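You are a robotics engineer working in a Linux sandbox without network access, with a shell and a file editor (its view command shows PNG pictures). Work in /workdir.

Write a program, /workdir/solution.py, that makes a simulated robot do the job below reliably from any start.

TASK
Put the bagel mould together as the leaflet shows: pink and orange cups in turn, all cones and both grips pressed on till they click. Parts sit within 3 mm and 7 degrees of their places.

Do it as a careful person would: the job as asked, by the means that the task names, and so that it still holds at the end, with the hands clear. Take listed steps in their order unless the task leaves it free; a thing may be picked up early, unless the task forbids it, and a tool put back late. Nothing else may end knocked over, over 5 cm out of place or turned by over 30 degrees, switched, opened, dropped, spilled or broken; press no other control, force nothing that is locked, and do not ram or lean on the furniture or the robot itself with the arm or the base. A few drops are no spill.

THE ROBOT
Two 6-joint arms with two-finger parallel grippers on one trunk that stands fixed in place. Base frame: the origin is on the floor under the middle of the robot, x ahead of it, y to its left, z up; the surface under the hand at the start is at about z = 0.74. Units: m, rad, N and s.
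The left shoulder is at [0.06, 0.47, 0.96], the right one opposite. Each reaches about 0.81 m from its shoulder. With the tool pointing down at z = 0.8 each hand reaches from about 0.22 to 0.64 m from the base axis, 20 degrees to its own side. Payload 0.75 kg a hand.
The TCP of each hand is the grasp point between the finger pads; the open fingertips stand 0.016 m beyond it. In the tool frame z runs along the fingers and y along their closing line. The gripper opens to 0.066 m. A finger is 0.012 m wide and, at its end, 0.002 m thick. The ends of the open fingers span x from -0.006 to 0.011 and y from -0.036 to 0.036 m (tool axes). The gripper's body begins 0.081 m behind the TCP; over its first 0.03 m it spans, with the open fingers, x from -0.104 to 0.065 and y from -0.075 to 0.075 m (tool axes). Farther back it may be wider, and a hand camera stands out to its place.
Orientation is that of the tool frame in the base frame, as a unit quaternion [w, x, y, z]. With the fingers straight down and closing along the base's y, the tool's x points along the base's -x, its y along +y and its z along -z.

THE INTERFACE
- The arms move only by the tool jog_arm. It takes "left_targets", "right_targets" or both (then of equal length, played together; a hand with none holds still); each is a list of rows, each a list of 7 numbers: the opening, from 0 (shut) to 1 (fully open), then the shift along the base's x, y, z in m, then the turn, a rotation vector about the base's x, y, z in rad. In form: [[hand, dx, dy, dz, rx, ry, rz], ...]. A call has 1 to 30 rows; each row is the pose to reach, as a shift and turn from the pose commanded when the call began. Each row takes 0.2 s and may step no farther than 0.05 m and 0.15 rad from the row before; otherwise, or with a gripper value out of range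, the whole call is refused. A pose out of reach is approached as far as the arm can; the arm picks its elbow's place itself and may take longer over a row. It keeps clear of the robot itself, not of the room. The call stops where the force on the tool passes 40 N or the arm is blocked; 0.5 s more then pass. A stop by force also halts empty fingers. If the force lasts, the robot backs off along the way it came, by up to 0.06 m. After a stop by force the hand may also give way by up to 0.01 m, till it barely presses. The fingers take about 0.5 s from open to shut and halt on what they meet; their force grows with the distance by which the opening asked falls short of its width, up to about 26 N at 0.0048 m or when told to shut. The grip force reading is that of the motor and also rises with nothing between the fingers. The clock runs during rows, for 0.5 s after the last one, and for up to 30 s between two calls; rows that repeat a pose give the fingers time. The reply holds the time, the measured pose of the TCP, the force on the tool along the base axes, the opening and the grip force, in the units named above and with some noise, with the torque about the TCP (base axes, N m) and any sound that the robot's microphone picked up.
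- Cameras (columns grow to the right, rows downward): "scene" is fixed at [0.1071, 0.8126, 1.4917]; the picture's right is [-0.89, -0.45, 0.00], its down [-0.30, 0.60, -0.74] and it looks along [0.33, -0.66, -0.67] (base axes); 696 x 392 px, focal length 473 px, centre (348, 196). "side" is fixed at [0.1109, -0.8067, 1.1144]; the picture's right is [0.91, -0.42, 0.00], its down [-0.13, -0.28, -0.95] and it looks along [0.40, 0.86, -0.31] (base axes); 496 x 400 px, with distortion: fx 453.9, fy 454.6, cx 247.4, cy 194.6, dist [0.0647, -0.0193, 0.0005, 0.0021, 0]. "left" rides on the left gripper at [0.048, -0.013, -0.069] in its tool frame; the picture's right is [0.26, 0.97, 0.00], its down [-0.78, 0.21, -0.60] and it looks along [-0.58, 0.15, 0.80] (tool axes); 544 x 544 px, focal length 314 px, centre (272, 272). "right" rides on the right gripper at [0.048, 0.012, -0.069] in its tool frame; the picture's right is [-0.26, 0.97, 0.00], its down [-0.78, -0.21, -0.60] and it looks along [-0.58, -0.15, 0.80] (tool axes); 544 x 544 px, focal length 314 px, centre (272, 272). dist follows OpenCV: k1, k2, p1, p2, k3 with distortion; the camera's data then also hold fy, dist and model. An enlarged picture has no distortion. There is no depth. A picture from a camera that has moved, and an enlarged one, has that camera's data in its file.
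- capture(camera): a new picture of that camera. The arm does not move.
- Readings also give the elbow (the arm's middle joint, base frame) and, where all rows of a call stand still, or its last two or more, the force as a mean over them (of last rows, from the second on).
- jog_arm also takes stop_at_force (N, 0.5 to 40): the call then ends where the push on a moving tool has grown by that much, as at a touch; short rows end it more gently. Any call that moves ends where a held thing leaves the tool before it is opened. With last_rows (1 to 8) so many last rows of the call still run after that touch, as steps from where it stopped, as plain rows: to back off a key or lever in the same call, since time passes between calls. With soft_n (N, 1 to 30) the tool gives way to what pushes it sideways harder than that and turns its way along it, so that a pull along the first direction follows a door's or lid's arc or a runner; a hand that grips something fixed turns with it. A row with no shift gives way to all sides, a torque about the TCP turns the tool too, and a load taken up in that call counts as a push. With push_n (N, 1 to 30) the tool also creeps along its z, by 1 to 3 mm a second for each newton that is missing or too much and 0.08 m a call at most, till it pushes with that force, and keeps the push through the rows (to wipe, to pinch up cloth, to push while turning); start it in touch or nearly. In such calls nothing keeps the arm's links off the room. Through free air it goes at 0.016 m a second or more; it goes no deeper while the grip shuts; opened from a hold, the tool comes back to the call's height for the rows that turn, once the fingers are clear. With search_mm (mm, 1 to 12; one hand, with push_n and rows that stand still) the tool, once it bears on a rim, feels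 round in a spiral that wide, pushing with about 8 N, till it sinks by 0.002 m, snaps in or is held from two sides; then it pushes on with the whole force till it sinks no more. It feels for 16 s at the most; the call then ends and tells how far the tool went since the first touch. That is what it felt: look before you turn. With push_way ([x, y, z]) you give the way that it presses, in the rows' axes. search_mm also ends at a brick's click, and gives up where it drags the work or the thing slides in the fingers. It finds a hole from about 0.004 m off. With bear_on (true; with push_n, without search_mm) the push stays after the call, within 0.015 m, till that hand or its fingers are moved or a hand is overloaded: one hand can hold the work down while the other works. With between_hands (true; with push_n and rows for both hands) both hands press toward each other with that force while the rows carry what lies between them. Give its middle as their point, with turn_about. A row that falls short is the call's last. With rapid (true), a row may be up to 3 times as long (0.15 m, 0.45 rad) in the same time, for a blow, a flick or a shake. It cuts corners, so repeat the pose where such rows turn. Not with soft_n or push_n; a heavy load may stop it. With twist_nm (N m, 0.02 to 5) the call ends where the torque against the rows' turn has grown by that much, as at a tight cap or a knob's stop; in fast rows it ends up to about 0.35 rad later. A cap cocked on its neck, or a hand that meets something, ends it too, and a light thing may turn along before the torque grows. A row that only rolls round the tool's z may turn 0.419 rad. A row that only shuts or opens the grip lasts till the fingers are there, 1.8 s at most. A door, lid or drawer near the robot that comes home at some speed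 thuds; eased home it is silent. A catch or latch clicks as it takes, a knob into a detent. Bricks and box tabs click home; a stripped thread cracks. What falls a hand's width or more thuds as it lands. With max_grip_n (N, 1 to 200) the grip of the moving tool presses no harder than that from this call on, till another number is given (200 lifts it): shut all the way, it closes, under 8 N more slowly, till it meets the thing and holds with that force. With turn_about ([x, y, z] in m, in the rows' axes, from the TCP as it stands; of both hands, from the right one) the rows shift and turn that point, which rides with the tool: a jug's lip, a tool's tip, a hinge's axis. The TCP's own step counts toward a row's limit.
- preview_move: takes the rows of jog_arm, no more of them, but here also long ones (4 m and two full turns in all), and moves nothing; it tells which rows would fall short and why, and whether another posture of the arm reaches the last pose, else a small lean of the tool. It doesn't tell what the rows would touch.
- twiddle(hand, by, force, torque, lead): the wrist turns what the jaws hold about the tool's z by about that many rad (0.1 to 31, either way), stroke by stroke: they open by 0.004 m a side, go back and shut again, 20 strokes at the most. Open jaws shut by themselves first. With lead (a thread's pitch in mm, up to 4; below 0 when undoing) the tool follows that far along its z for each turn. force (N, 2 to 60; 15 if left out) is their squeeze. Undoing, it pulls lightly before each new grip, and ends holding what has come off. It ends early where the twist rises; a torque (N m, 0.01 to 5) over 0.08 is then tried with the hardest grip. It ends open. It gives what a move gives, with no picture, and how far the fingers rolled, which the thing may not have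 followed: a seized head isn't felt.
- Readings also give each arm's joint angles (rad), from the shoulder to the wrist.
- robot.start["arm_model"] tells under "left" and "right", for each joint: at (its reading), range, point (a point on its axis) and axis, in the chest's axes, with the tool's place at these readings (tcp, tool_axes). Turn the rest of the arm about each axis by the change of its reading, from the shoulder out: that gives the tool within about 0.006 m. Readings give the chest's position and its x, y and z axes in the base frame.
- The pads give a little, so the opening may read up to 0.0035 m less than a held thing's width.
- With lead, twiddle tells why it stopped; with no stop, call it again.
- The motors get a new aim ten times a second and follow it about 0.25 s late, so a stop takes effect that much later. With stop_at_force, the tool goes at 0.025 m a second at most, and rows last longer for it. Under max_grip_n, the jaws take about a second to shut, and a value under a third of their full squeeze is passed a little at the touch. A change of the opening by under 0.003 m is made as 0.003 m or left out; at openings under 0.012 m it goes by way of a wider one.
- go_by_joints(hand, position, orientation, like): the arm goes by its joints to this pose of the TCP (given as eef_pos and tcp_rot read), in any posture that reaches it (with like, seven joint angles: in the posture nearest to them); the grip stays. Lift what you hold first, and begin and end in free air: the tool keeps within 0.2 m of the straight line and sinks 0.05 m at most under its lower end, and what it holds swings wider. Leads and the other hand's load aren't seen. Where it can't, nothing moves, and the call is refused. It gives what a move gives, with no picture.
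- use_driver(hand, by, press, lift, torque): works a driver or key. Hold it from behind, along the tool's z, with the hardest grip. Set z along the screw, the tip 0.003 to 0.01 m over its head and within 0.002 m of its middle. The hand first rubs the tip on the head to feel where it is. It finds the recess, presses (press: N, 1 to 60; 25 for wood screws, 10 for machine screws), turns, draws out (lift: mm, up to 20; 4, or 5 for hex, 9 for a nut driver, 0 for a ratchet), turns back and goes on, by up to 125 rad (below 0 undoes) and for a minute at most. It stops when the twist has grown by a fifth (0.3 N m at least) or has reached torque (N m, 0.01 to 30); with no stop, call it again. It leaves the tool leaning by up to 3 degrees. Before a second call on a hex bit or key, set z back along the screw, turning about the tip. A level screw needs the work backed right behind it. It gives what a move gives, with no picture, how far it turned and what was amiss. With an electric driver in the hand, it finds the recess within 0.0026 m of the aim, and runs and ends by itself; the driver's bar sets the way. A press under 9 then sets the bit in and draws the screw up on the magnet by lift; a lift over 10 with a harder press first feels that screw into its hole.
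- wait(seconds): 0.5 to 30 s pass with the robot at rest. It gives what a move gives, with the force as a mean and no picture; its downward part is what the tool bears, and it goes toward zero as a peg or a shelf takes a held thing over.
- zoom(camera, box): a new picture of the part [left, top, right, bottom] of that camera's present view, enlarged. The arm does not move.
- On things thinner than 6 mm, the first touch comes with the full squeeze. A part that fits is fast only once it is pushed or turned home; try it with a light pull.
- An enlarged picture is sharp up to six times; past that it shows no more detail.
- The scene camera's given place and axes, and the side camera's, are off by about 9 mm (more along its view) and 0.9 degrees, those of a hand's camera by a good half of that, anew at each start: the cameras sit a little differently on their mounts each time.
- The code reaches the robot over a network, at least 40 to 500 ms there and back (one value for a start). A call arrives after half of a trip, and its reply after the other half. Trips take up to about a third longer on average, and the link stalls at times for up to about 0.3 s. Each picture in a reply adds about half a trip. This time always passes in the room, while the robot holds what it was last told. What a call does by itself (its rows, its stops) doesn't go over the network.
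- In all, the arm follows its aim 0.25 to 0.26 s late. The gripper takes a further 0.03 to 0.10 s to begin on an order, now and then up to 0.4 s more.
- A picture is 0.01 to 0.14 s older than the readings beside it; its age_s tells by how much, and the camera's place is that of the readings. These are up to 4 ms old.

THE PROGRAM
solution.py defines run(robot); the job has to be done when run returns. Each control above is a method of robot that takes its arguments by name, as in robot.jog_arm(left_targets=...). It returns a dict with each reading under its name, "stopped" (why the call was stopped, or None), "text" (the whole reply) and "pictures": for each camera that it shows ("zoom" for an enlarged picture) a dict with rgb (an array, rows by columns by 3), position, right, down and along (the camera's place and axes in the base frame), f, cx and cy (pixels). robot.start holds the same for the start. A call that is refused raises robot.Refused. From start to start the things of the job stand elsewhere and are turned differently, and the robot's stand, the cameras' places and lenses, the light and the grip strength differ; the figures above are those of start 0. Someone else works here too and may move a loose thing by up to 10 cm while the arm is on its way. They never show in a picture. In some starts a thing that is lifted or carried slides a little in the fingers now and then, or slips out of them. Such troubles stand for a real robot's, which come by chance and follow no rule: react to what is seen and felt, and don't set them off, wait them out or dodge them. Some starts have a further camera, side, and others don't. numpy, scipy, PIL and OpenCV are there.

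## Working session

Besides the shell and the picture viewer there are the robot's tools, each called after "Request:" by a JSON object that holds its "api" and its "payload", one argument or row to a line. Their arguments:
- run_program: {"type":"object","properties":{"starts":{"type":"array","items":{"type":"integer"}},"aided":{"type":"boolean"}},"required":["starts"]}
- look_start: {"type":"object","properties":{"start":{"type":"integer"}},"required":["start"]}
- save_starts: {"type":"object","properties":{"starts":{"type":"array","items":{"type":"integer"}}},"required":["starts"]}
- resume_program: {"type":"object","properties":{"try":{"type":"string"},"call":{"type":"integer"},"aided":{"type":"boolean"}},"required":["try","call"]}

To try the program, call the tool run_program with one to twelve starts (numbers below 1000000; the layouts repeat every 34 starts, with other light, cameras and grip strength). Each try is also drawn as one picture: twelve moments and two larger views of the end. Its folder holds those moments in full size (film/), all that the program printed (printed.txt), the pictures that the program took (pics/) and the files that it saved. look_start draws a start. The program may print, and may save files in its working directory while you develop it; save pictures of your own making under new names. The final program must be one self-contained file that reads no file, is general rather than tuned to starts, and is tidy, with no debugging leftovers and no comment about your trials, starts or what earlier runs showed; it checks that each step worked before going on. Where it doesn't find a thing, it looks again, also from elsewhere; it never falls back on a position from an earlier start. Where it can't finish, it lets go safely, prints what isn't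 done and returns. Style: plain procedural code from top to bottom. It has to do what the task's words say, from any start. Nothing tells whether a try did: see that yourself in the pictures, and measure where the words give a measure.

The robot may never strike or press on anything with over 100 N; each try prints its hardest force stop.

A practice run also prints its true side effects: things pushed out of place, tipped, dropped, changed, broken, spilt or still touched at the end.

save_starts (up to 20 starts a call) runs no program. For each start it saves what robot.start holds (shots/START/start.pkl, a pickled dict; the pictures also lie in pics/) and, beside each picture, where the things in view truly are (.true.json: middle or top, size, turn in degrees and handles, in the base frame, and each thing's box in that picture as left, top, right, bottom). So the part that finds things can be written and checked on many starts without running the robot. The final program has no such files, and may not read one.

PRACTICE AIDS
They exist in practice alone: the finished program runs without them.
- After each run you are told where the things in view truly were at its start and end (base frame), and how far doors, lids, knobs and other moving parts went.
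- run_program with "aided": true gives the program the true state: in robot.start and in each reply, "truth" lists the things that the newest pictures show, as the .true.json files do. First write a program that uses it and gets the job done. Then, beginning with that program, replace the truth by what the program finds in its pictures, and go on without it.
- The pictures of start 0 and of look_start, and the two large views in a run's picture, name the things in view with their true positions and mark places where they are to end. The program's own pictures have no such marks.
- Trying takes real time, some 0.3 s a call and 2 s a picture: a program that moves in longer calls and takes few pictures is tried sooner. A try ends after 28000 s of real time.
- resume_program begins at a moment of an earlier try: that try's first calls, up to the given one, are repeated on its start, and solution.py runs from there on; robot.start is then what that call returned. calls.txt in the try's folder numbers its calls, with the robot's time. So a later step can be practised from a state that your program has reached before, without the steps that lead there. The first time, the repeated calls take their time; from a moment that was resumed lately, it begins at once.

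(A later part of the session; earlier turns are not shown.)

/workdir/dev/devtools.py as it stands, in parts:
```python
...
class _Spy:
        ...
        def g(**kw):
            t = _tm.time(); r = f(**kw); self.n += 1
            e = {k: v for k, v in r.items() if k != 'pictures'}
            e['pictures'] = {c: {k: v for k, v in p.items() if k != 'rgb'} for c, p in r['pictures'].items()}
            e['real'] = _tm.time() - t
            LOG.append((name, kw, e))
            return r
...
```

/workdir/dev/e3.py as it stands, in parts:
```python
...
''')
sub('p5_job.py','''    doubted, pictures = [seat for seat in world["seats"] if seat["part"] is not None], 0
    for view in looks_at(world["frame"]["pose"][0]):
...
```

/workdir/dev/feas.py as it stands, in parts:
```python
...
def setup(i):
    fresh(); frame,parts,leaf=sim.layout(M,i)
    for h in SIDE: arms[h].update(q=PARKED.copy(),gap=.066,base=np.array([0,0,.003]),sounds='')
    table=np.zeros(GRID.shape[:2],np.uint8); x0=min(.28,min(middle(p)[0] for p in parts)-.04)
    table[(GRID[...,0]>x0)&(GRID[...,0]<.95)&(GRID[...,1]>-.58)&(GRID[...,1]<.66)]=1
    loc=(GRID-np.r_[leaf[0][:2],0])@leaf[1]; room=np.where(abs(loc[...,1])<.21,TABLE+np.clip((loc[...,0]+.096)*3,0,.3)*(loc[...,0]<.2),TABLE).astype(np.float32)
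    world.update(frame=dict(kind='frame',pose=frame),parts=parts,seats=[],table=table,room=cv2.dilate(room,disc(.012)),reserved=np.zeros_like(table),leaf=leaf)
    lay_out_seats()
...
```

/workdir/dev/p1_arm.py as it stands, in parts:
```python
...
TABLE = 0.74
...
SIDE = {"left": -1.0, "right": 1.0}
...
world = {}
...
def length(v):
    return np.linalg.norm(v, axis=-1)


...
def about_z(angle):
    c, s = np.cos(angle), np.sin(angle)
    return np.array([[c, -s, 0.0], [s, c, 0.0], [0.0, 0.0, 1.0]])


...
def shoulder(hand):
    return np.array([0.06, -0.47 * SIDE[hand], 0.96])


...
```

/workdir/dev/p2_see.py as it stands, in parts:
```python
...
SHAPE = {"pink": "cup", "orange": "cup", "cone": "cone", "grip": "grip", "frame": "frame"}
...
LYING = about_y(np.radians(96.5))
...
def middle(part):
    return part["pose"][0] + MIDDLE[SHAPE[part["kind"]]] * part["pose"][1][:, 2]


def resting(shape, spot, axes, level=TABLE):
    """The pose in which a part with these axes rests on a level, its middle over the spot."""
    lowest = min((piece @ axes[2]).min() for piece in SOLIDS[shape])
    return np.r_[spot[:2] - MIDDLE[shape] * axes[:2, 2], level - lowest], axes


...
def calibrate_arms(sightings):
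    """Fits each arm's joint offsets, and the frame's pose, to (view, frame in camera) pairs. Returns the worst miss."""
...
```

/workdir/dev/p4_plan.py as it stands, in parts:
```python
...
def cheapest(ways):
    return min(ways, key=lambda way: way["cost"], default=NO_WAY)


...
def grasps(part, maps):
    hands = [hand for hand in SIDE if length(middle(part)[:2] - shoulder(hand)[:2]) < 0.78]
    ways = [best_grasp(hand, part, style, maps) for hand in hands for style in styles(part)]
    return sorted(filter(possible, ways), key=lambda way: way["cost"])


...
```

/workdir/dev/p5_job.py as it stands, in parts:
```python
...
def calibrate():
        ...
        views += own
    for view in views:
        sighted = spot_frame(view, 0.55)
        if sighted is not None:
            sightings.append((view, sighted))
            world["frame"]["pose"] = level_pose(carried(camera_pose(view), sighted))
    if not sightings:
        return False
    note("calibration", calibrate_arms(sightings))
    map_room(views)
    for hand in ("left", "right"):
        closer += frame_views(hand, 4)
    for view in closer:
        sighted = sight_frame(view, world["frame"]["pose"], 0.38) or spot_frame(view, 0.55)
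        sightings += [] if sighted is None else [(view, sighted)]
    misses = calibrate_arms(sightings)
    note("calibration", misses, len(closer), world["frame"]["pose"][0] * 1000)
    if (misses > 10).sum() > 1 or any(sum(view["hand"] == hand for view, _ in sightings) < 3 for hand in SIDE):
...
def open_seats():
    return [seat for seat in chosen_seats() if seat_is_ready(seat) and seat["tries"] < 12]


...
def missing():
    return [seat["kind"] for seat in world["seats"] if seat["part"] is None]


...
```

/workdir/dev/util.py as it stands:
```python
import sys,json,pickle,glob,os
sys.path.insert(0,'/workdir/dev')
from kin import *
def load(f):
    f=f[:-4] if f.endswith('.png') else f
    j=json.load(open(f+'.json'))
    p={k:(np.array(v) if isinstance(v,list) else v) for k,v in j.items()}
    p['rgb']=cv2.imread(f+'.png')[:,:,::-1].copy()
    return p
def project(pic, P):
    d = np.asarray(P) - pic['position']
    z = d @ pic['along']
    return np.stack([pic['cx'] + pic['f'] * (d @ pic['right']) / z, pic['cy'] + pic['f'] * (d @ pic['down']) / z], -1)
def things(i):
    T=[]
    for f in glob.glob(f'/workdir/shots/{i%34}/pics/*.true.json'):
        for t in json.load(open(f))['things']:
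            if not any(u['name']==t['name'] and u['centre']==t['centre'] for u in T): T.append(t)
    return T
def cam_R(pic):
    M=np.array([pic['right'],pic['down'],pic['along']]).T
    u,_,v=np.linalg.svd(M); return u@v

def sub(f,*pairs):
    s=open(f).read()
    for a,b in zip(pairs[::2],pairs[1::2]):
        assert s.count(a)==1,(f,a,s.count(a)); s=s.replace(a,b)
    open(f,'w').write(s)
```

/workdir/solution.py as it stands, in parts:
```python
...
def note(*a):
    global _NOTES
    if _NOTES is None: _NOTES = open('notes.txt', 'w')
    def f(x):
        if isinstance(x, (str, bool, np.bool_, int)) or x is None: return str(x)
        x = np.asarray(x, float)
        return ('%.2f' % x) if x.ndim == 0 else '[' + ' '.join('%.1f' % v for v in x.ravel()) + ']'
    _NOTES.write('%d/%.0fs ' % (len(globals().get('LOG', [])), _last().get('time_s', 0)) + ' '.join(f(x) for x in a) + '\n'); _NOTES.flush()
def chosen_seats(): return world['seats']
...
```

View /workdir/runs/016_start64/film.png

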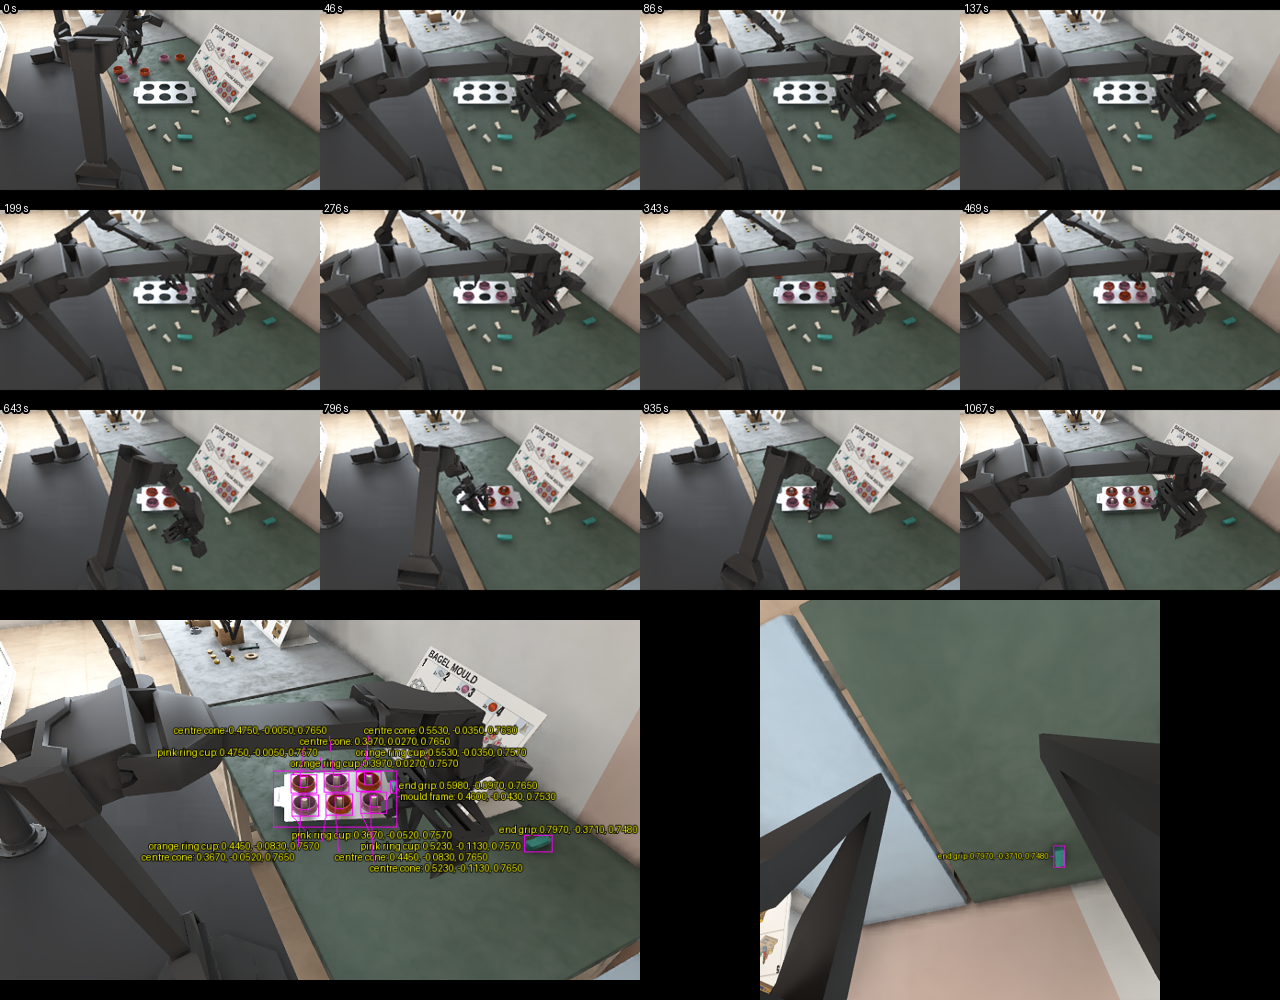

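```bash
cd /workdir/dev; cat > y1.py <<'E'
exec(open('/workdir/dev/feas.py').read().split("def seat_cost")[0])
setup(0); world['room'][:]=TABLE; maps=[world['room']]*2
for kind in ('pink','grip','cone'):
    print(kind)
    for yaw in (0,) if kind=='pink' else range(0,181 if kind=='grip' else 360,15 if kind=='grip' else 30):
        s='%4d'%yaw
        for r in np.arange(.65,.761,.01):
            R=about_z(np.radians(yaw))@(LYING if kind=='cone' else np.eye(3))
            p=dict(kind=kind,pose=resting(SHAPE[kind],np.array([.06+r,-.47]),R))
            s+='%6.1f'%cheapest(grasps(p,maps))['cost']
        print(s)
print('    '+''.join('%6d'%r for r in range(650,761,10)))
far=lambda p:min(length(p[:2]-shoulder(h)[:2]) for h in SIDE)
L=[]
for i in range(34):
    setup(i); L+=[(round(far(middle(p))*1000),p['kind'],i) for p in world['parts']]
L.sort(reverse=True); print(L[:40],len(L))
E
python3 y1.py
```

```text
pink
   0   0.3   0.3   0.4   0.5   0.6   0.8   1.1   1.7   inf   inf   inf   inf
grip
   0   1.8   1.8   1.8   2.0   2.5   3.0   3.4   3.5   inf   inf   inf   inf
  15   0.3   0.5   0.5   0.6   0.8   1.3   2.4   3.4   inf   inf   inf   inf
  30   0.3   0.4   0.6   1.0   1.7   3.1   4.2   7.0   inf   inf   inf   inf
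  45   0.7   1.1   2.4   2.9   4.0   5.1   6.1   inf   inf   inf   inf   inf
  60   2.6   3.2   4.3   4.9   6.1   8.1   inf   inf   inf   inf   inf   inf
  75   4.6   6.0   6.5   6.6   6.8   7.0   7.4   8.4   inf   inf   inf   inf
  90   6.8   6.8   6.8   7.0   7.6   inf   8.4   8.5   inf   inf   inf   inf
 105   4.6   6.0   6.5   6.6   6.8   7.0   7.4   8.4   inf   inf   inf   inf
 120   2.6   3.2   4.3   4.9   6.1   8.1   inf   inf   inf   inf   inf   inf
 135   0.7   1.1   2.4   2.9   4.0   5.1   6.1   inf   inf   inf   inf   inf
 150   0.3   0.4   0.6   1.0   1.7   3.1   4.2   7.0   inf   inf   inf   inf
 165   0.3   0.5   0.5   0.6   0.8   1.3   2.4   3.4   inf   inf   inf   inf
 180   1.8   1.8   1.8   2.0   2.5   3.0   3.4   3.5   inf   inf   inf   inf
cone
   0   1.0   1.0   1.0   1.2   1.7   1.9   2.4   3.1   inf   inf   inf   inf
  30   0.5   0.6   0.7   1.0   1.6   3.1   4.2   6.5   inf   inf   inf   inf
  60   2.3   2.5   2.6   2.8   3.1   4.1   5.2   6.3   inf   inf   inf   inf
  90   2.6   2.7   2.9   3.0   3.2   3.5   3.9   4.4   5.1   inf   inf   inf
 120   2.3   2.4   2.6   2.7   3.0   3.6   5.1   6.2   inf   inf   inf   inf
 150   0.3   0.3   0.5   0.6   0.8   1.3   2.2   3.5   6.0   inf   inf   inf
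 180   1.0   1.9   1.8   1.7   1.6   1.6   1.6   1.9   2.4   3.1   inf   inf
 210   0.3   0.3   0.5   0.6   0.8   1.3   2.2   3.5   6.0   inf   inf   inf
 240   2.3   2.4   2.6   2.7   3.0   3.6   5.1   6.2   inf   inf   inf   inf
 270   2.6   2.7   2.9   3.0   3.2   3.5   3.9   4.4   5.1   inf   inf   inf
 300   2.3   2.5   2.6   2.8   3.1   4.1   5.2   6.3   inf   inf   inf   inf
 330   0.5   0.6   0.7   1.0   1.6   3.1   4.2   6.5   inf   inf   inf   inf
       650   660   670   680   690   700   710   720   730   740   750   760
[(716, 'cone', 18), (714, 'cone', 31), (713, 'cone', 24), (709, 'cone', 33), (704, 'cone', 21), (694, 'grip', 30), (692, 'grip', 2), (691, 'cone', 13), (682, 'cone', 7), (678, 'pink', 18), (673, 'cone', 14), (672, 'orange', 30), (672, 'orange', 16), (672, 'cone', 26), (670, 'grip', 0), (670, 'cone', 28), (667, 'orange', 0), (662, 'orange', 31), (659, 'cone', 25), (656, 'cone', 17), (655, 'pink', 28), (655, 'pink', 12), (654, 'pink', 25), (653, 'pink', 6), (651, 'cone', 10), (646, 'orange', 32), (645, 'pink', 19), (645, 'orange', 10), (641, 'pink', 26), (640, 'orange', 4), (638, 'cone', 25), (638, 'cone', 17), (638, 'cone', 4), (635, 'pink', 20), (635, 'pink', 15), (631, 'cone', 0), (630, 'pink', 18), (629, 'grip', 7), (625, 'cone', 19), (625, 'cone', 5)] 476
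```

```bash
cd /workdir/dev; sed -n 120,500p p2_see.py; cat notes.py; cat build.sh; sed -n 80,200p sim.py
```

```text
    """The reverse of seen_from."""
    return carrier[0] + carrier[1] @ pose[0], carrier[1] @ pose[1]


def pixels(view, pose, points):
    """Where points of a thing show whose pose is given in the camera's axes."""
    local = points @ pose[1].T + pose[0]
    return view["centre"] + view["f"] * local[..., :2] / np.maximum(local[..., 2:], 0.004)


def base_pixels(view, points):
    return pixels(view, seen_from(camera_pose(view), (np.zeros(3), np.eye(3))), points)


def on_level(view, spots, height):
    """The points at this height that show at these pixels."""
    place, axes = camera_pose(view)
    rays = np.c_[(np.reshape(spots, (-1, 2)) - view["centre"]) / view["f"], np.ones(np.size(spots) // 2)] @ axes.T
    return place + rays * (height - place[2]) / np.minimum(rays[:, 2:], -0.02)


def paint(mask, view, pose, pieces, margin):
    for piece in pieces:
        if (piece @ pose[1][2] + pose[0][2]).max() > 0.004:
            hull = cv2.convexHull(np.round(pixels(view, pose, piece)).astype(np.int32))
            cv2.fillConvexPoly(mask, hull, 1)
            cv2.polylines(mask, [hull], True, 1, 2 * margin)
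    return mask


def finger_mask(view, margin=4):
    pose = seen_from(arms[view["hand"]]["camera"], (np.zeros(3), np.eye(3)))
    return paint(np.zeros(view["rgb"].shape[:2], np.uint8), view, pose, finger_solids(view["gap"]), margin)


def things_mask(view, things, margin=4):
    """The fingers and these things, as they should show."""
    mask, camera = finger_mask(view), camera_pose(view)
    for thing in things:
        paint(mask, view, seen_from(camera, thing["pose"]), solids(thing), margin)
    return mask


def feature(view, name):
    if name not in view["features"]:
        view["features"][name] = highlight(view["rgb"], name)
    return view["features"][name]


def highlight(rgb, name):
    """A picture in which the named thing or tint is brighter than what lies around it."""
    rgb = cv2.GaussianBlur(rgb.astype(np.float32), (0, 0), 0.8)
    r, g, b = cv2.split(rgb)
    total = r + g + b + 30
    if name == "frame":
        return np.log(r + b + 20) * 1.5
    if name == "cone":
        return np.log(np.maximum(np.minimum(g, b) - 0.7 * abs(r - g), 0) + 40) * 2
    if name in ("cup", "grip"):
        return (r - g if name == "cup" else (g + b) / 2 - r) / 40
    if name in ("red", "teal"):
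        return (r - g if name == "red" else (g + b) / 2 - r) / total
    dark = np.median(rgb[total < np.percentile(total, 8)], axis=0) + 0.1
    tint = length(rgb - (total[..., None] - 30) * dark / dark.sum()) / (total + 30)
    return -np.minimum(tint / 0.03 + np.maximum(total - 360, 0) / 150, 1.3)


def sample(image, spots, outside=0.0):
    flat = cv2.remap(image, spots.reshape(len(spots), -1, 2).astype(np.float32), None, cv2.INTER_LINEAR, borderValue=outside)
    return flat.reshape(spots.shape[:-1] + image.shape[2:])


# ---------------------------------------------------------------- fitting outlines

def silhouette(view, pose, pieces, most=120):
    """The outline of a union of convex pieces, as short lines."""
    spots = [pixels(view, pose, piece).astype(np.float32) for piece in pieces]
    hulls = [cv2.convexHull(spot, clockwise=True, returnPoints=False).ravel() for spot in spots]
    lines = []
    for i, (piece, spot, hull) in enumerate(zip(pieces, spots, hulls)):
        loop = np.r_[hull, hull[0]]
        run = np.r_[0.0, np.cumsum(length(np.diff(spot[loop], axis=0)))]
        marks = np.linspace(0.0, run[-1], int(np.clip(run[-1] / 4, 24, most)))
        row = np.array([np.interp(marks, run, column) for column in piece[loop].T]).T
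        outer = [all(cv2.pointPolygonTest(spots[j][hulls[j]], (float(u), float(v)), True) < 0.2 for j in range(len(pieces)) if j != i)
                 for u, v in pixels(view, pose, (row[1:] + row[:-1]) / 2)]
        lines.append(np.stack([row[:-1], row[1:]], 1)[outer])
    return np.vstack(lines)


def line_normals(view, pose, lines):
    ends = pixels(view, pose, lines)
    along = ends[:, 1] - ends[:, 0]
    return ends.mean(1), along[:, ::-1] * [-1, 1] / (length(along)[:, None] + 1e-9)


def match_edges(view, image, hidden, pose, lines, span):
    """For each line in sight, the steepest fall of the image across it."""
    spots, normals = line_normals(view, pose, lines)
    sight = sample(hidden.astype(np.float32), spots, 1.0) == 0
    sight &= (spots > 3).all(1) & (spots < np.array(hidden.shape[::-1]) - 4).all(1)
    if not sight.any():
        return {"points": np.zeros((0, 3)), "edges": np.zeros((0, 2)), "normals": np.zeros((0, 2)), "sight": sight}
    spots, normals = spots[sight], normals[sight]
    offsets = np.arange(-span - 2, span + 2.1, 0.5)
    across = spots[:, None] + normals[:, None] * offsets[:, None]
    fall = -ndimage.gaussian_filter1d(sample(image, np.clip(across, 0, np.array(hidden.shape[::-1]) - 1)), 1.3, axis=1, order=1)
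    best, each = fall[:, 4:-4].argmax(1) + 4, np.arange(len(spots))
    a, b, c = fall[each, best - 1], fall[each, best], fall[each, best + 1]
    shift = offsets[best] + 0.5 * np.clip((a - c) / np.minimum(2 * (a - 2 * b + c), -1e-9), -1, 1)
    edges = spots + normals * shift[:, None]
    clear = (b > 0.02) & (sample(hidden.astype(np.float32), edges, 1.0) == 0)
    return {"points": lines[sight].mean(1)[clear], "edges": edges[clear], "normals": normals[clear], "sight": sight}


def edge_misses(view, pose, match):
    return ((pixels(view, pose, match["points"]) - match["edges"]) * match["normals"]).sum(1)


def fit_outline(view, layers, pose_of, spread, spans, start=None):
    """Fits a pose to edges. Each layer is an image, what is hidden in it, and the lines that should show at a pose."""
    guess = np.zeros(6)
    x = np.array(guess if start is None else start, float)
    for span in spans:
        matches = [match_edges(view, image, hidden, pose_of(x), lines_at(pose_of(x)), span) for image, hidden, lines_at in layers]
        match = {key: np.concatenate([each[key] for each in matches]) for key in matches[0]}
        if len(match["points"]) < 8:
            return {"x": x, "share": 0.0, "sight": 0.0, "count": 0}
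        noise = max(1.5, span / 3)
        x = solve(lambda y: edge_misses(view, pose_of(y), match) / noise, x, guess, spread, max(0.5, span / 5) / noise)
    count = np.exp(-(edge_misses(view, pose_of(x), match) / 1.2) ** 2).sum()
    return {"x": x, "share": count / match["sight"].sum(), "sight": match["sight"].mean(), "count": count}


def nudged(pose, x):
    return pose[0] + x[:3], turn(x[3:]) @ pose[1]


# ---------------------------------------------------------------- the table from above

CELL = 0.002
GRID = np.stack(np.meshgrid(np.arange(0.1, 1.1, CELL), np.arange(-0.9, 0.9, CELL), [0.0]), -1)[:, :, 0]
ROBOT_STAND = np.where(GRID[..., 0] < 0.215, 0.84, TABLE).astype(np.float32)


def cell_of(points):
    return (points[..., :2] - GRID[0, 0, :2]) / CELL


def from_above(view, image, height, margin=4):
    """The image on the level grid; zero where it shows nothing."""
    return sample(np.where(finger_mask(view, margin), 0, image).astype(np.float32), base_pixels(view, GRID + height * UP))


def greenness(rgb):
    return rgb @ np.array([-1.0, 2.0, -1.0]) / (rgb.sum(-1) + 30)


def table_colour(view):
    """The usual colour of the table in this picture."""
    spots = np.mgrid[4:view["rgb"].shape[0]:8, 4:view["rgb"].shape[1]:8].reshape(2, -1)
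    places = on_level(view, spots[::-1].T, TABLE)
    colours = cv2.blur(view["rgb"], (5, 5))[tuple(spots)].astype(float)
    usable = (finger_mask(view, 20)[tuple(spots)] == 0) & (colours[:, 1] < 1.5 * colours[:, 0])
    usable &= (abs(places[:, 0] - 0.5) < 0.3) & (abs(places[:, 1]) < 0.65)
    green = np.where(usable, greenness(colours), 0.0)
    return np.median(colours[green >= 0.5 * np.percentile(green, 98.5)], axis=0)


def over_table(view, name):
    """By how much each pixel exceeds the table in a feature."""
    return feature(view, name) - highlight(table_colour(view)[None, None], name)[0, 0]


def coloured(view):
    """Where cups and grips show, with a margin."""
    return cv2.dilate(((feature(view, "red") > 0.067) | (feature(view, "teal") > 0.17)).astype(np.uint8), np.ones((7, 7)))


def frame_stencil(yaw):
    grid = np.stack(np.meshgrid(*[np.arange(-48, 49) * 2 * CELL] * 2, [0.0]), -1)[:, :, 0] @ about_z(yaw)
    x, y = abs(grid[..., 0]), abs(grid[..., 1])
    plate = ((x < 0.134) & (y < 0.092)) | ((x < 0.16) & (y < 0.036))
    holes = np.any([length(grid - hole) < HOLE_RADIUS for hole in HOLES], axis=0)
    return (np.where(plate & ~holes, 1.0, np.where(holes, -1.2, -0.6)) * ((x < 0.17) & (y < 0.115))).astype(np.float32)


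def spot_frame(view, sight):
    """The frame's pose in the camera's axes, sought all over a picture; None if it does not show."""
    bright = np.where(feature(view, "red") > 0.055, -1.0, np.clip((over_table(view, "frame") - 0.4) * 5, -1, 1))
    plan = from_above(view, bright, TABLE + PLATE, 20)[::2, ::2].copy()
    finds = [(cv2.minMaxLoc(cv2.matchTemplate(plan, frame_stencil(yaw), cv2.TM_CCORR)), yaw) for yaw in np.radians(np.arange(0, 180, 4))]
    for _ in range(2):
        (_, _, _, (column, row)), yaw = max(finds, key=lambda find: find[0][1])
        sighted = sight_frame(view, (GRID[2 * (row + 48), 2 * (column + 48)] + (TABLE + PLATE) * UP, about_z(yaw)), sight)
        if sighted is not None:
            return sighted
        finds = [find for find in finds if abs(np.sin(find[1] - yaw)) > 0.5]
    return None


def sight_frame(view, pose, sight):
    """The frame's pose in the camera's axes, by its outline alone; None if it does not fit."""
    rough = seen_from(camera_pose(view), pose)
    lines = frame_lines(rough)
    fit = fit_outline(view, [(feature(view, "frame"), finger_mask(view, 8) | coloured(view), lambda _: lines)], lambda x: nudged(rough, x),
                      [0.03, 0.03, 0.03, 0.1, 0.1, 0.1], (20, 14, 9, 6, 4, 3, 2))
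    return nudged(rough, fit["x"]) if fit["share"] > 0.72 and fit["sight"] > sight else None


def level_pose(pose):
    """A frame pose laid flat on the table."""
    return np.r_[pose[0][:2], TABLE + PLATE], about_z(bearing(pose[1][:, 0]))


# ---------------------------------------------------------------- calibration

def calibrate_camera(views):
    """Finds how the camera sits on the hand from where the fingertips show."""
    hand = views[0]["hand"]
    mount, tool = (MOUNT_PLACE[hand], MOUNT_AXES[hand]), (np.zeros(3), np.eye(3))
    images, lines = [feature(view, "fingers") for view in views], finger_lines(views[0]["gap"])
    normals = line_normals(views[0], seen_from(mount, tool), lines)[1]
    shifts = np.stack(np.meshgrid(*[np.arange(-0.015, 0.0151, 0.0015)] * 3), -1).reshape(-1, 3)
    spots = pixels(views[0], seen_from(mount, tool), lines.mean(1) - shifts[:, None])
    image = np.mean(images, axis=0)
    contrast = (sample(image, spots - 4 * normals) - sample(image, spots + 4 * normals)).mean(1)
    fit = fit_outline(views[0], [(image, np.zeros(image.shape), lambda _: lines)], lambda x: seen_from(nudged(mount, x), tool),
                      [0.01, 0.01, 0.01, 0.012, 0.012, 0.012], (8, 5, 3, 2), np.r_[shifts[contrast.argmax()], 0, 0, 0])
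    arms[hand]["mount"], arms[hand]["camera"] = nudged(mount, fit["x"]), nudged(mount, fit["x"])
    return fit["share"]


def calibrate_arms(sightings):
    """Fits each arm's joint offsets, and the frame's pose, to (view, frame in camera) pairs. Returns the worst miss."""
    place, axes = world["frame"]["pose"]

    def misses(x):
        world["frame"]["pose"] = nudged((place, axes), np.r_[x[:2], 0, 0, 0, x[2]])
        for arm, y in zip(arms.values(), x[3:].reshape(2, 15)):
            arm["offsets"], arm["base"], arm["camera"] = y[:6], y[6:9], nudged(arm["mount"], y[9:])
        rows = []
        for view, sighted in sightings:
            camera = camera_pose(view)
            expected = seen_from(camera, world["frame"]["pose"])
            if expected[1][:, 0] @ sighted[1][:, 0] < 0:
                expected = expected[0], expected[1] @ about_z(np.pi)
            rows.append(pose_miss(expected, sighted) / np.repeat([0.0004 + 0.001 * sighted[0][2], 0.005], 3))
        return np.concatenate(rows)

    spread = np.r_[0.1, 0.1, 0.3, np.tile([0.02, 0.012, 0.012, 0.06, 0.06, 0.06] + [0.003] * 3 + [0.0004] * 3 + [0.006] * 3, 2)]
    guess = np.r_[0, 0, 0, np.tile(np.r_[np.zeros(8), 0.003, np.zeros(6)], 2)]
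    x = solve(misses, solve(misses, guess, guess, spread, 1000.0), guess, spread, 2.5)
    return abs(misses(x)).reshape(-1, 6).max(1)
_NOTES = None
def _last():
    return next((e[2] for e in globals().get('LOG', [])[::-1] if 'left_force' in e[2]), {})
def force(hand): return _last().get(hand + '_force', [0, 0, 0])
def note(*a):
    global _NOTES
    if _NOTES is None: _NOTES = open('notes.txt', 'w')
    def f(x):
        if isinstance(x, (str, bool, np.bool_, int)) or x is None: return str(x)
        x = np.asarray(x, float)
        return ('%.2f' % x) if x.ndim == 0 else '[' + ' '.join('%.1f' % v for v in x.ravel()) + ']'
    _NOTES.write('%d/%.0fs ' % (len(globals().get('LOG', [])), _last().get('time_s', 0)) + ' '.join(f(x) for x in a) + '\n'); _NOTES.flush()
def chosen_seats(): return world['seats']
#!/bin/bash
# build.sh LIMIT files...
cd /workdir/dev; L=$1; shift
cat "$@" > ../solution.py; { echo "LIMIT_S=$L"; cat guard.py devtools.py; } >> ../solution.py
                    o,hold=s.held[h]; o['pose']=M.carried(T,hold)
                    if o['kind'] in('cone','grip') and not o.get('fast') and any(M.length(c[:2]-o['pose'][0][:2])<.002 and o['pose'][0][2]<c[2]-.002 for c in s.seats(o['kind'])): s.sound='snap'; o['fast']=True
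                    if s.rng.random()<s.slips and o['pose'][0][2]>.77: s.drop(h); s.gap[h]=0; s.P[h]=M.forward(h,s.q[h]-sag(s.q[h])); print('slip'); return s.reply('the held thing left')
            s.P[h]=(p,R)
        return s.reply()
    def wait(s,**k): return s.reply()
    def capture(s,camera):
        M=s.M; h=camera; s.n+=1; s.t+=.4; T=s.tool(h); cam=M.carried(T,(M.MOUNT_PLACE[h],M.MOUNT_AXES[h])); view=dict(f=313.9*2,centre=np.array([543.5,543.5])); im=np.full((1088,1088,3),(225,195,165),np.uint8)
        def poly(pose,P,col):
            pc=M.seen_from(cam,pose); L=P@pc[1].T+pc[0]
            if (L[:,2]<.005).any():
                A,B=L[L[:,2]>=.005],L[L[:,2]<.005]
                if not len(A): return
                t=((A[:,None,2]-.005)/(A[:,None,2]-B[None,:,2]))[...,None]; L=np.vstack([A,(A[:,None]*(1-t)+B[None]*t).reshape(-1,3)])
            u=(view['centre']+view['f']*L[:,:2]/L[:,2:]).astype(np.float32); ok,c=cv2.intersectConvexConvex(cv2.convexHull(u),np.float32([[-9,-9],[1100,-9],[1100,1100],[-9,1100]]))
            if ok>0: cv2.fillConvexPoly(im,np.round(c*16).astype(np.int32),col,8,4)
        I=(np.zeros(3),np.eye(3)); green=(80,100,85); x0=min(.28,min(M.middle(p)[0] for p in layout0)-.04)
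        poly(I,np.array([[x,y,.74] for x in (x0,.95) for y in (-.58,.66)]),green)
        poly(s.leaf,np.array([[x,y,z] for x,z in ((-.096,0),(.096,0),(0,.265)) for y in (-.21,.21)]),(235,235,235))
        poly(s.frame,M.slab(.1336,.0918,.004,0,-.016),(110,115,110)); poly(s.frame,M.slab(.1336,.0918,.004,0),(215,215,215))
        for g in (1,-1): poly(s.frame,np.array([[.13,.041,0],[.13,-.041,0],[.1597,.034,0],[.1597,-.034,0]])*g,(215,215,215))
        for hole in M.HOLES: poly(s.frame,M.lathe((.0293,-.001))+hole,(50,60,52))
        heldp=[x[0] for x in s.held.values() if x]
        for p in sorted(s.parts,key=lambda p:(any(p is o for o in heldp),p['kind']=='cone' and bool(p.get('in')),-M.length(M.middle(p)-cam[0]))):
            for piece in M.solids(p)[:2 if p.get('in') and p['kind'] in('pink','orange') else 3]: poly(p['pose'],piece,COL[p['kind']])
        for g in (1,-1): poly(T,(np.array([[.005,0,0],[-.005,0,0],[.005,.001,0],[.0096,.0125,-.024],[-.0172,.0033,-.036],[.015,.028,-.06],[-.025,.005,-.06],[.015,.005,-.06]])+M.TIP+[0,s.gap[h]/2,0])*[1,g,1],(40,40,42))
        rgb=cv2.GaussianBlur(cv2.resize(im,(544,544),interpolation=cv2.INTER_AREA),(0,0),.6); R=M.carried(M.forward(h,s.q[h]),(M.MOUNT_PLACE[h],M.MOUNT_AXES[h]))
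        cv2.imwrite(f'{s.n:03d}_{h}.jpg',rgb[:,:,::-1])
        return dict(stopped=None,text='',pictures={h:dict(rgb=rgb,position=R[0],right=R[1][:,0],down=R[1][:,1],along=R[1][:,2],f=313.9,cx=272,cy=272)})
if __name__=='__main__':
    for i in sys.argv[1:]:
        d=f'/tmp/mock/{i}'; os.system(f'rm -rf {d}'); os.makedirs(d); os.chdir(d); M=module(); M.calibrate_camera=lambda views:(M.arms[views[0]['hand']].update(mount=(M.MOUNT_PLACE[views[0]['hand']],M.MOUNT_AXES[views[0]['hand']])),1.0)[1]; r=Robot(int(i),M,float(os.environ.get('SLIP',0))); layout0=[dict(p) for p in r.parts]; t=time.time(); M.run(r)
        print(i,'calls',r.n,'sim',round(r.t),'in',sum(bool(p.get('in')) for p in r.parts),'fast',sum(bool(p.get('fast')) for p in r.parts),'of',len(r.parts))
```

```bash
cd /workdir/dev; mkdir -p bak/r016; cp p[1-5]_*.py bak/r016/; python3 - <<'E'
import sys; sys.path.insert(0,'.')
from util import sub
sub('p5_job.py','    note("calibration", calibrate_arms(sightings))\n','    calibrate_arms(sightings)\n')
sub('p5_job.py','for seat in chosen_seats() if','for seat in world["seats"] if')
sub('p2_see.py','pairs. Returns the worst miss."""','pairs. Returns each pair\'s miss."""')
E
cat > mkfinal.py <<'E'
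import ast,sys
src=''.join(open(f'/workdir/dev/{f}.py').read() for f in ('p1_arm','p2_see','p3_find','p4_plan','p5_job'))
lines=src.split('\n'); drop=set()
for n in ast.walk(ast.parse(src)):
    if isinstance(n,ast.Expr) and isinstance(n.value,ast.Call) and getattr(n.value.func,'id','')=='note': drop|=set(range(n.lineno-1,n.end_lineno))
out='\n'.join(l for i,l in enumerate(lines) if i not in drop)
ast.parse(out); open(sys.argv[1] if sys.argv[1:] else '/workdir/solution.py','w').write(out)
print(len(out.split('\n')),'lines')
E
python3 mkfinal.py /tmp/final.py; awk '{l=length($0); if(l>120)a++; if(l>130)b++; if(l>140)c++} END{print a,b,c}' /tmp/final.py; python3 -m pyflakes /tmp/final.py 2>&1 | head; python3 -m black --version; python3 -m yapf --version; python3 -m autopep8 --version; awk 'length($0)>125{print FILENAME":"FNR": "$0}' p[1-5]_*.py | grep -v "note(" | wc -l
```

```text
1718 lines
81 35 11
python3.13: No module named pyflakes
60
python3.13: No module named black
python3.13: No module named yapf
python3.13: No module named autopep8
```

```bash
cd /workdir/dev; awk 'length($0)>120{print FILENAME":"FNR": "$0}' p[1-5]_*.py | grep -v "  note(" ; cat > unused.py <<'E'
import ast,sys,collections,builtins
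src=open(sys.argv[1]).read(); t=ast.parse(src)
loads=collections.Counter(n.id for n in ast.walk(t) if isinstance(n,ast.Name) and isinstance(n.ctx,ast.Load))
top=set()
for n in t.body:
    if isinstance(n,ast.FunctionDef): top.add(n.name)
    elif isinstance(n,(ast.Import,ast.ImportFrom)): top|={a.asname or a.name for a in n.names}
    elif isinstance(n,ast.Assign): top|={x.id for g in n.targets for x in ast.walk(g) if isinstance(x,ast.Name)}
print('unused top:',[x for x in top if not loads[x]])
for f in t.body:
    if isinstance(f,ast.FunctionDef):
        st={n.id for n in ast.walk(f) if isinstance(n,ast.Name) and isinstance(n.ctx,ast.Store)}|{a.arg for a in ast.walk(f) if isinstance(a,ast.arg)}|{g.name for g in ast.walk(f) if isinstance(g,ast.FunctionDef) and g is not f}
        ld={n.id for n in ast.walk(f) if isinstance(n,ast.Name) and isinstance(n.ctx,ast.Load)}
        if st-ld-{'_'}: print(f.name,'unused',st-ld-{'_'})
        u=ld-st-top-set(dir(builtins))
        if u: print(f.name,'UNDEFINED',u)
        if st&top: print(f.name,'shadows',st&top)
E
python3 unused.py /tmp/final.py
```

```text
p2_see.py:63:     for a, b, count, skirt in (((-0.125, -0.0918), (0.125, -0.0918), 50, True), ((0.1336, -0.085), (0.1336, -0.045), 12, True),
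p2_see.py:64:                                ((0.137, -0.0395), (0.154, -0.0354), 12, False), ((0.1597, -0.029), (0.1597, 0.029), 30, False),
p2_see.py:65:                                ((0.154, 0.0354), (0.137, 0.0395), 12, False), ((0.1336, 0.045), (0.1336, 0.085), 12, True)):
p2_see.py:98:     axes = Rotation.from_matrix(np.array([picture[k] for k in ("right", "down", "along")]).T).as_matrix() @ MOUNT_AXES[hand].T
p2_see.py:188:     flat = cv2.remap(image, spots.reshape(len(spots), -1, 2).astype(np.float32), None, cv2.INTER_LINEAR, borderValue=outside)
p2_see.py:204:         outer = [all(cv2.pointPolygonTest(spots[j][hulls[j]], (float(u), float(v)), True) < 0.2 for j in range(len(pieces)) if j != i)
p2_see.py:226:     fall = -ndimage.gaussian_filter1d(sample(image, np.clip(across, 0, np.array(hidden.shape[::-1]) - 1)), 1.3, axis=1, order=1)
p2_see.py:244:         matches = [match_edges(view, image, hidden, pose_of(x), lines_at(pose_of(x)), span) for image, hidden, lines_at in layers]
p2_see.py:271:     return sample(np.where(finger_mask(view, margin), 0, image).astype(np.float32), base_pixels(view, GRID + height * UP))
p2_see.py:296:     return cv2.dilate(((feature(view, "red") > 0.067) | (feature(view, "teal") > 0.17)).astype(np.uint8), np.ones((7, 7)))
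p2_see.py:311:     finds = [(cv2.minMaxLoc(cv2.matchTemplate(plan, frame_stencil(yaw), cv2.TM_CCORR)), yaw) for yaw in np.radians(np.arange(0, 180, 4))]
p2_see.py:314:         sighted = sight_frame(view, (GRID[2 * (row + 48), 2 * (column + 48)] + (TABLE + PLATE) * UP, about_z(yaw)), sight)
p2_see.py:325:     fit = fit_outline(view, [(feature(view, "frame"), finger_mask(view, 8) | coloured(view), lambda _: lines)], lambda x: nudged(rough, x),
p2_see.py:347:     fit = fit_outline(views[0], [(image, np.zeros(image.shape), lambda _: lines)], lambda x: seen_from(nudged(mount, x), tool),
p2_see.py:354:     """Fits each arm's joint offsets, and the frame's pose, to (view, frame in camera) pairs. Returns each pair's miss."""
p2_see.py:370:     spread = np.r_[0.1, 0.1, 0.3, np.tile([0.02, 0.012, 0.012, 0.06, 0.06, 0.06] + [0.003] * 3 + [0.0004] * 3 + [0.006] * 3, 2)]
p3_find.py:6:     _, labels, stats, _ = cv2.connectedComponentsWithStats(cv2.morphologyEx(mask.astype(np.uint8), cv2.MORPH_OPEN, disc(radius)))
p3_find.py:7:     return (labels == 1 + stats[1:, cv2.CC_STAT_AREA].argmax()).astype(np.uint8) if len(stats) > 1 else labels.astype(np.uint8)
p3_find.py:23:     world["room"] = np.maximum(cv2.dilate((TABLE + np.minimum(3.0 * depth, 0.3)).astype(np.float32), disc(0.012)), ROBOT_STAND)
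p3_find.py:33:         others = things_mask(view, [world["frame"]] + placed_parts(), 5) | cv2.dilate(red.astype(np.uint8), np.ones((5, 5)))
p3_find.py:40:     shrink, least, most = {"cup": (0.014, 4e-4, 4e-3), "cone": (0.002, 1e-4, 1.2e-3), "grip": (0.004, 3e-4, 2.5e-3)}[shape]
p3_find.py:44:     for label in np.flatnonzero((stats[:, cv2.CC_STAT_AREA] * CELL ** 2 > least) & (stats[:, cv2.CC_STAT_AREA] * CELL ** 2 < most)):
p3_find.py:47:         if height_under(world["table"], spot + lathe((0.012, 0.0))).all() and height_under(world["room"], spot) < TABLE + 0.05:
p3_find.py:65:     fit = fit_outline(view, [layer], lambda x: seen_from(camera, moved(x)), spread, spans_for(view, seen_from(camera, pose), slack), start)
p3_find.py:77:     poses = [resting(shape, on_level(view, pixel, level + MIDDLE[shape])[0], about_z(yaw), level) for level in TABLE + np.array([0.004, 0.016, 0.028])]
p3_find.py:99:                 _, g, b = np.median(sample(view["rgb"], base_pixels(view, lathe((0.02, 0.02)) + fit["pose"][0])[None])[0], axis=0)
p3_find.py:152:     return [] if arm["held"] is None else [dict(arm["held"], pose=carried(tool_pose(view["hand"], view["q"]), arm["hold"]))]
p3_find.py:164:     layers = [(feature(view, "frame"), things_mask(view, world["parts"] + placed_parts() + in_hand(view), 6), lambda _: lines)]
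p3_find.py:169:         others = [part for part in world["parts"] + placed_parts() + in_hand(view) if not any(part is cup for cup in cups)]
p3_find.py:172:     fit = fit_outline(view, layers, lambda x: seen_from(camera, moved(x)), [0.005, 0.005, 0.002, 0.005, 0.005, 0.03], (18, 11, 6, 4, 3, 2))
p3_find.py:190:         slid = max((fit_part(view, shape, part["pose"], [0.005, 0.001, 0.005] + swing, 0.004, hidden, tool[1], pieces, slide)
p3_find.py:205:     fit = fit_part(view, "cup", seat_pose(seat["cup"]), [0.003, 0.003, 0.0015, 0.005, 0.005, 1e-4], 0.005, hidden, pieces=CUP_TOP)
p3_find.py:222:         return bool(np.median(sample(feature(view, "red"), spots)) < 0.055 and np.median(sample(over_table(view, "cone"), spots)) > 0.4)
p3_find.py:223:     others = [part for part in placed_parts() if part is not seat["part"] and (shape == "cup" or part["kind"] != "cone")]
p3_find.py:225:     if (sample(hidden.astype(np.float32), base_pixels(view, solids(seat)[0] @ pose[1].T + pose[0]), 1.0) > 0).mean() > 0.5:
p3_find.py:227:     fit = fit_part(view, shape, pose, [0.003, 0.003, 0.002, 0.06, 0.06, 0.06], 0.004, hidden, pieces=CUP_TOP if shape == "cup" else None)
p3_find.py:230:     return bool(fit["share"] > 0.55 and length(fit["x"][:2]) < 0.005 and fit["x"][2] < 0.0025 and length(fit["x"][3:]) < tilt)
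p4_plan.py:7:                    for x, z in ((0.038, -0.07), (0.055, -0.071), (0.066, -0.083), (0.066, -0.11), (-0.04, -0.08), (-0.06, -0.082),
p4_plan.py:107:         paths += [[start, (start + end) / 2 + over, end], [start, 0.85 * start + 0.15 * end + over, 0.15 * start + 0.85 * end + over, end],
p4_plan.py:131:     toward, ray = about_z(bearing(point - shoulder(hand)))[:, 0], np.array([-np.sin(0.28), -0.1 * SIDE[hand], np.cos(0.28)])
p4_plan.py:133:         places = [point - back * toward - axes @ (MOUNT_PLACE[hand] + distance * ray) for back in backs for distance in distances]
p4_plan.py:134:         postures += [q for q in (posture(hand, (place, axes), FULL_GAP, tops, 0.015) for place in places) if q is not None][:1]
p4_plan.py:143:     for x, y, heading, lean in ((0.46, 0.40, -1.57, 0.6), (0.46, 0.47, 1.57, 0.6), (0.47, 0.15, 1.57, 0.6), (0.42, 0.12, -0.1, 0.8)):
p4_plan.py:154:         chosen.append(max(postures, key=lambda q: min([length((q - other) * [1, 1, 1, 1, 1.5, 0.4]) for other in chosen] + [9.0]) - 0.3 * strain(q)))
p4_plan.py:161:     hands = sorted((hand for hand in SIDE if arms[hand]["held"] is None), key=lambda hand: length(point - shoulder(hand)))
p4_plan.py:164:         q = min(postures, key=lambda q: strain(q) + 0.1 * abs(q[5]) + 5 * length((tool_pose(hand, q)[0] - point)[:2]), default=None)
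p4_plan.py:203:         kinds = [(0.0238, 0.058, ROUND, LEANS + (0.72,), (0.0,), 0.0) if shape == "cup" else (0.027, 0.0135, ROUND, LEANS, (0.0,), 0.0)]
p4_plan.py:208:                  (0.0175, 0.035, [yaw + np.pi / 2, yaw - np.pi / 2], (0.25, 0.55, 0.73, -0.5, -0.6, -0.68, -0.78, -0.85), SKEWS[:3], 2.0),
p4_plan.py:209:                  (0.0175, 0.0135, [yaw, yaw + np.pi], (0.55, 0.73, -0.5, -0.6, -0.68, -0.78), (0.66, -0.66, 0.9, -0.9, 1.1, -1.1), 0.0)]
p4_plan.py:210:     return [{"along": along, "width": width, "gap": min(width + 0.022 + 0.025 * abs(skew), FULL_GAP), "headings": headings,
p4_plan.py:237:     return {"cost": costs[best] + style["cost"] + 0.7 * part.get("failures", []).count((hand, style["name"])), "hand": hand, "part": part,
p4_plan.py:238:             "style": style, "heading": heading, "pose": poses[best], "hold": seen_from(grasp_pose(part, style, heading), part["pose"])}
p4_plan.py:258:     return cheapest({"cost": ease(grasp["hand"], holding(grasp["hold"], pose), release_gap(grasp), maps, slack), "pose": pose} for pose in poses)
p4_plan.py:287:     bare = (cv2.erode(world["table"], disc(0.02)) > 0) & (heights(all_but(part), 0.002) < TABLE + 0.001) & (world["reserved"] == 0)
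p4_plan.py:288:     return cv2.distanceTransform(bare.astype(np.uint8), cv2.DIST_L2, 5) * CELL - (0.016 if part["kind"] == "cone" else 0.033)
p4_plan.py:326:                     ways.append(dict(grasp, cost=grasp["cost"] + setting["cost"] + 4 * tilt, spot=spot, stand=stand, goal=setting["pose"]))
p4_plan.py:346:     return way if way["cost"] < 6.0 or upright(part) else cheapest([way, plan_move(part, False, [], middle(part), cost_to_stand)])
p4_plan.py:358:         ways.append(plan_move(part, True, [taker], place, lambda moved, maps: plan_mount(moved, seat, maps, known)["cost"]))
p4_plan.py:375:     cv2.fillConvexPoly(world["reserved"], cv2.convexHull(np.round(cell_of(points[points[:, 2] < TRAVEL_HEIGHT])).astype(np.int32)), 1)
p4_plan.py:383:     return [{"kind": "frame", "pose": pose}] + [{"kind": seat["kind"], "pose": carried(pose, (seat["place"], seat["axes"]))} for seat in world["seats"]]
p4_plan.py:388:     parts = [part for part, seat in zip(mould_at(pose)[1:], world["seats"]) if seat["part"] is None and SHAPE[seat["kind"]] != "cup"]
p4_plan.py:390:     return max(spans, default=0.0) < 0.71 and all(cheapest(grasps(parts[i], [world["room"]] * 2))["cost"] < limit for i in np.argsort(spans)[::-1])
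p4_plan.py:396:     maps = height_maps(things[:1] + [thing for thing, seat in zip(things[1:], world["seats"]) if seat["part"] is not None])
p4_plan.py:405:     webs = [((a + b) / 2 - 0.0015 * UP, bearing(b - a), 0.025, 0.0) for i, a in enumerate(holes) for b in holes[:i] if length(b - a) < 0.09]
p4_plan.py:406:     for place, across, width, cost in webs + [(rib + 0.008 * UP, 0.0, 0.004, 2.0) for rib in empty if abs(rib[1]) < 0.01]:
p4_plan.py:409:             yield {"kind": "frame", "pose": pose}, {"along": 0.0, "width": width, "gap": width + 0.022, "lean": lean, "skew": 0.0, "name": None,
p4_plan.py:410:                                                     "headings": bearing(pose[1][:, 1]) + np.array([0.0, np.pi]), "cost": cost + 5 * length(place)}
p4_plan.py:419:     """The least shift of the frame that frees these parts and has all seats well within reach, and where to take hold for it."""
p4_plan.py:430:     goals = [nudged(start, np.array([x, y, 0, 0, 0, yaw])) for x in np.arange(-0.12, 0.061, 0.015) for y in np.arange(-0.12, 0.121, 0.03)
p4_plan.py:435:         if height_under(free, rim @ goal[1].T + goal[0]).all() and within_reach(goal, 0.6) and all(hindrance(goal, part) < 2 for part in hemmed):
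p4_plan.py:436:             way = cheapest(dict(grasp, cost=grasp["cost"] + best_setting(grasp, [goal], maps)["cost"], goal=goal) for grasp in holds)
p5_job.py:118:             choices.insert(0, (way["spot"], table_poses(grasp, way["spot"], True) if way["stand"] and part["kind"] != "grip" else [way["goal"]]))
p5_job.py:133:         clear = height_under(elbow_room(part), setting["spot"]) > 0.005 and ease(hand, pose, release_gap(grasp), height_maps(all_but()), 0.05) < np.inf
p5_job.py:140:             part["pose"] = resting(SHAPE[part["kind"]], setting["spot"], np.eye(3)) if upright(part) and part["kind"] != "grip" else part["pose"]
p5_job.py:179:     """The pose from which the shoulder alone brings the tool down to the entry, and the way that the held part comes."""
p5_job.py:225:         setting = best_setting(held_grasp(hand), seat_poses(seat), seat_maps(seat), 0.02) if seat_is_ready(seat) else NO_WAY
p5_job.py:304:     cups = [{"kind": "pink" if ((axes @ (hole * [0, 1, 0]))[0] < 0) == (hole[0] != 0) else "orange", "place": hole - FLANGE * UP,
p5_job.py:367:          *(("mount", seat_pose(seat)[0][:2] * 1000) if way["spot"] is None else ("stand" if way["stand"] else "lay", way["spot"][:2] * 1000)))
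p5_job.py:383:     if view and track_frame(view, way["part"]["pose"][0]) and pinch(dict(way, pose=holding(way["hold"], world["frame"]["pose"]))):
p5_job.py:394:     """Fetches the parts that the filled mould would put out of reach, and slides the frame to where all seats can be reached."""
p5_job.py:405:         awkward = in_way + [part for part in parts if cheapest(grasps(part, maps))["cost"] > 3.0 and part.get("moves", 0) < 3]
p5_job.py:406:         way = next(filter(possible, map(plan_aside, awkward)), None) or next(filter(possible, map(plan_unblocking, awkward)), None)
unused top: []
inverse shadows {'reach'}
lean_on unused {'place'}
slab shadows {'heights'}
silhouette shadows {'run'}
calibrate_camera shadows {'mount'}
strain shadows {'ease'}
raised shadows {'above'}
ease shadows {'above'}
```

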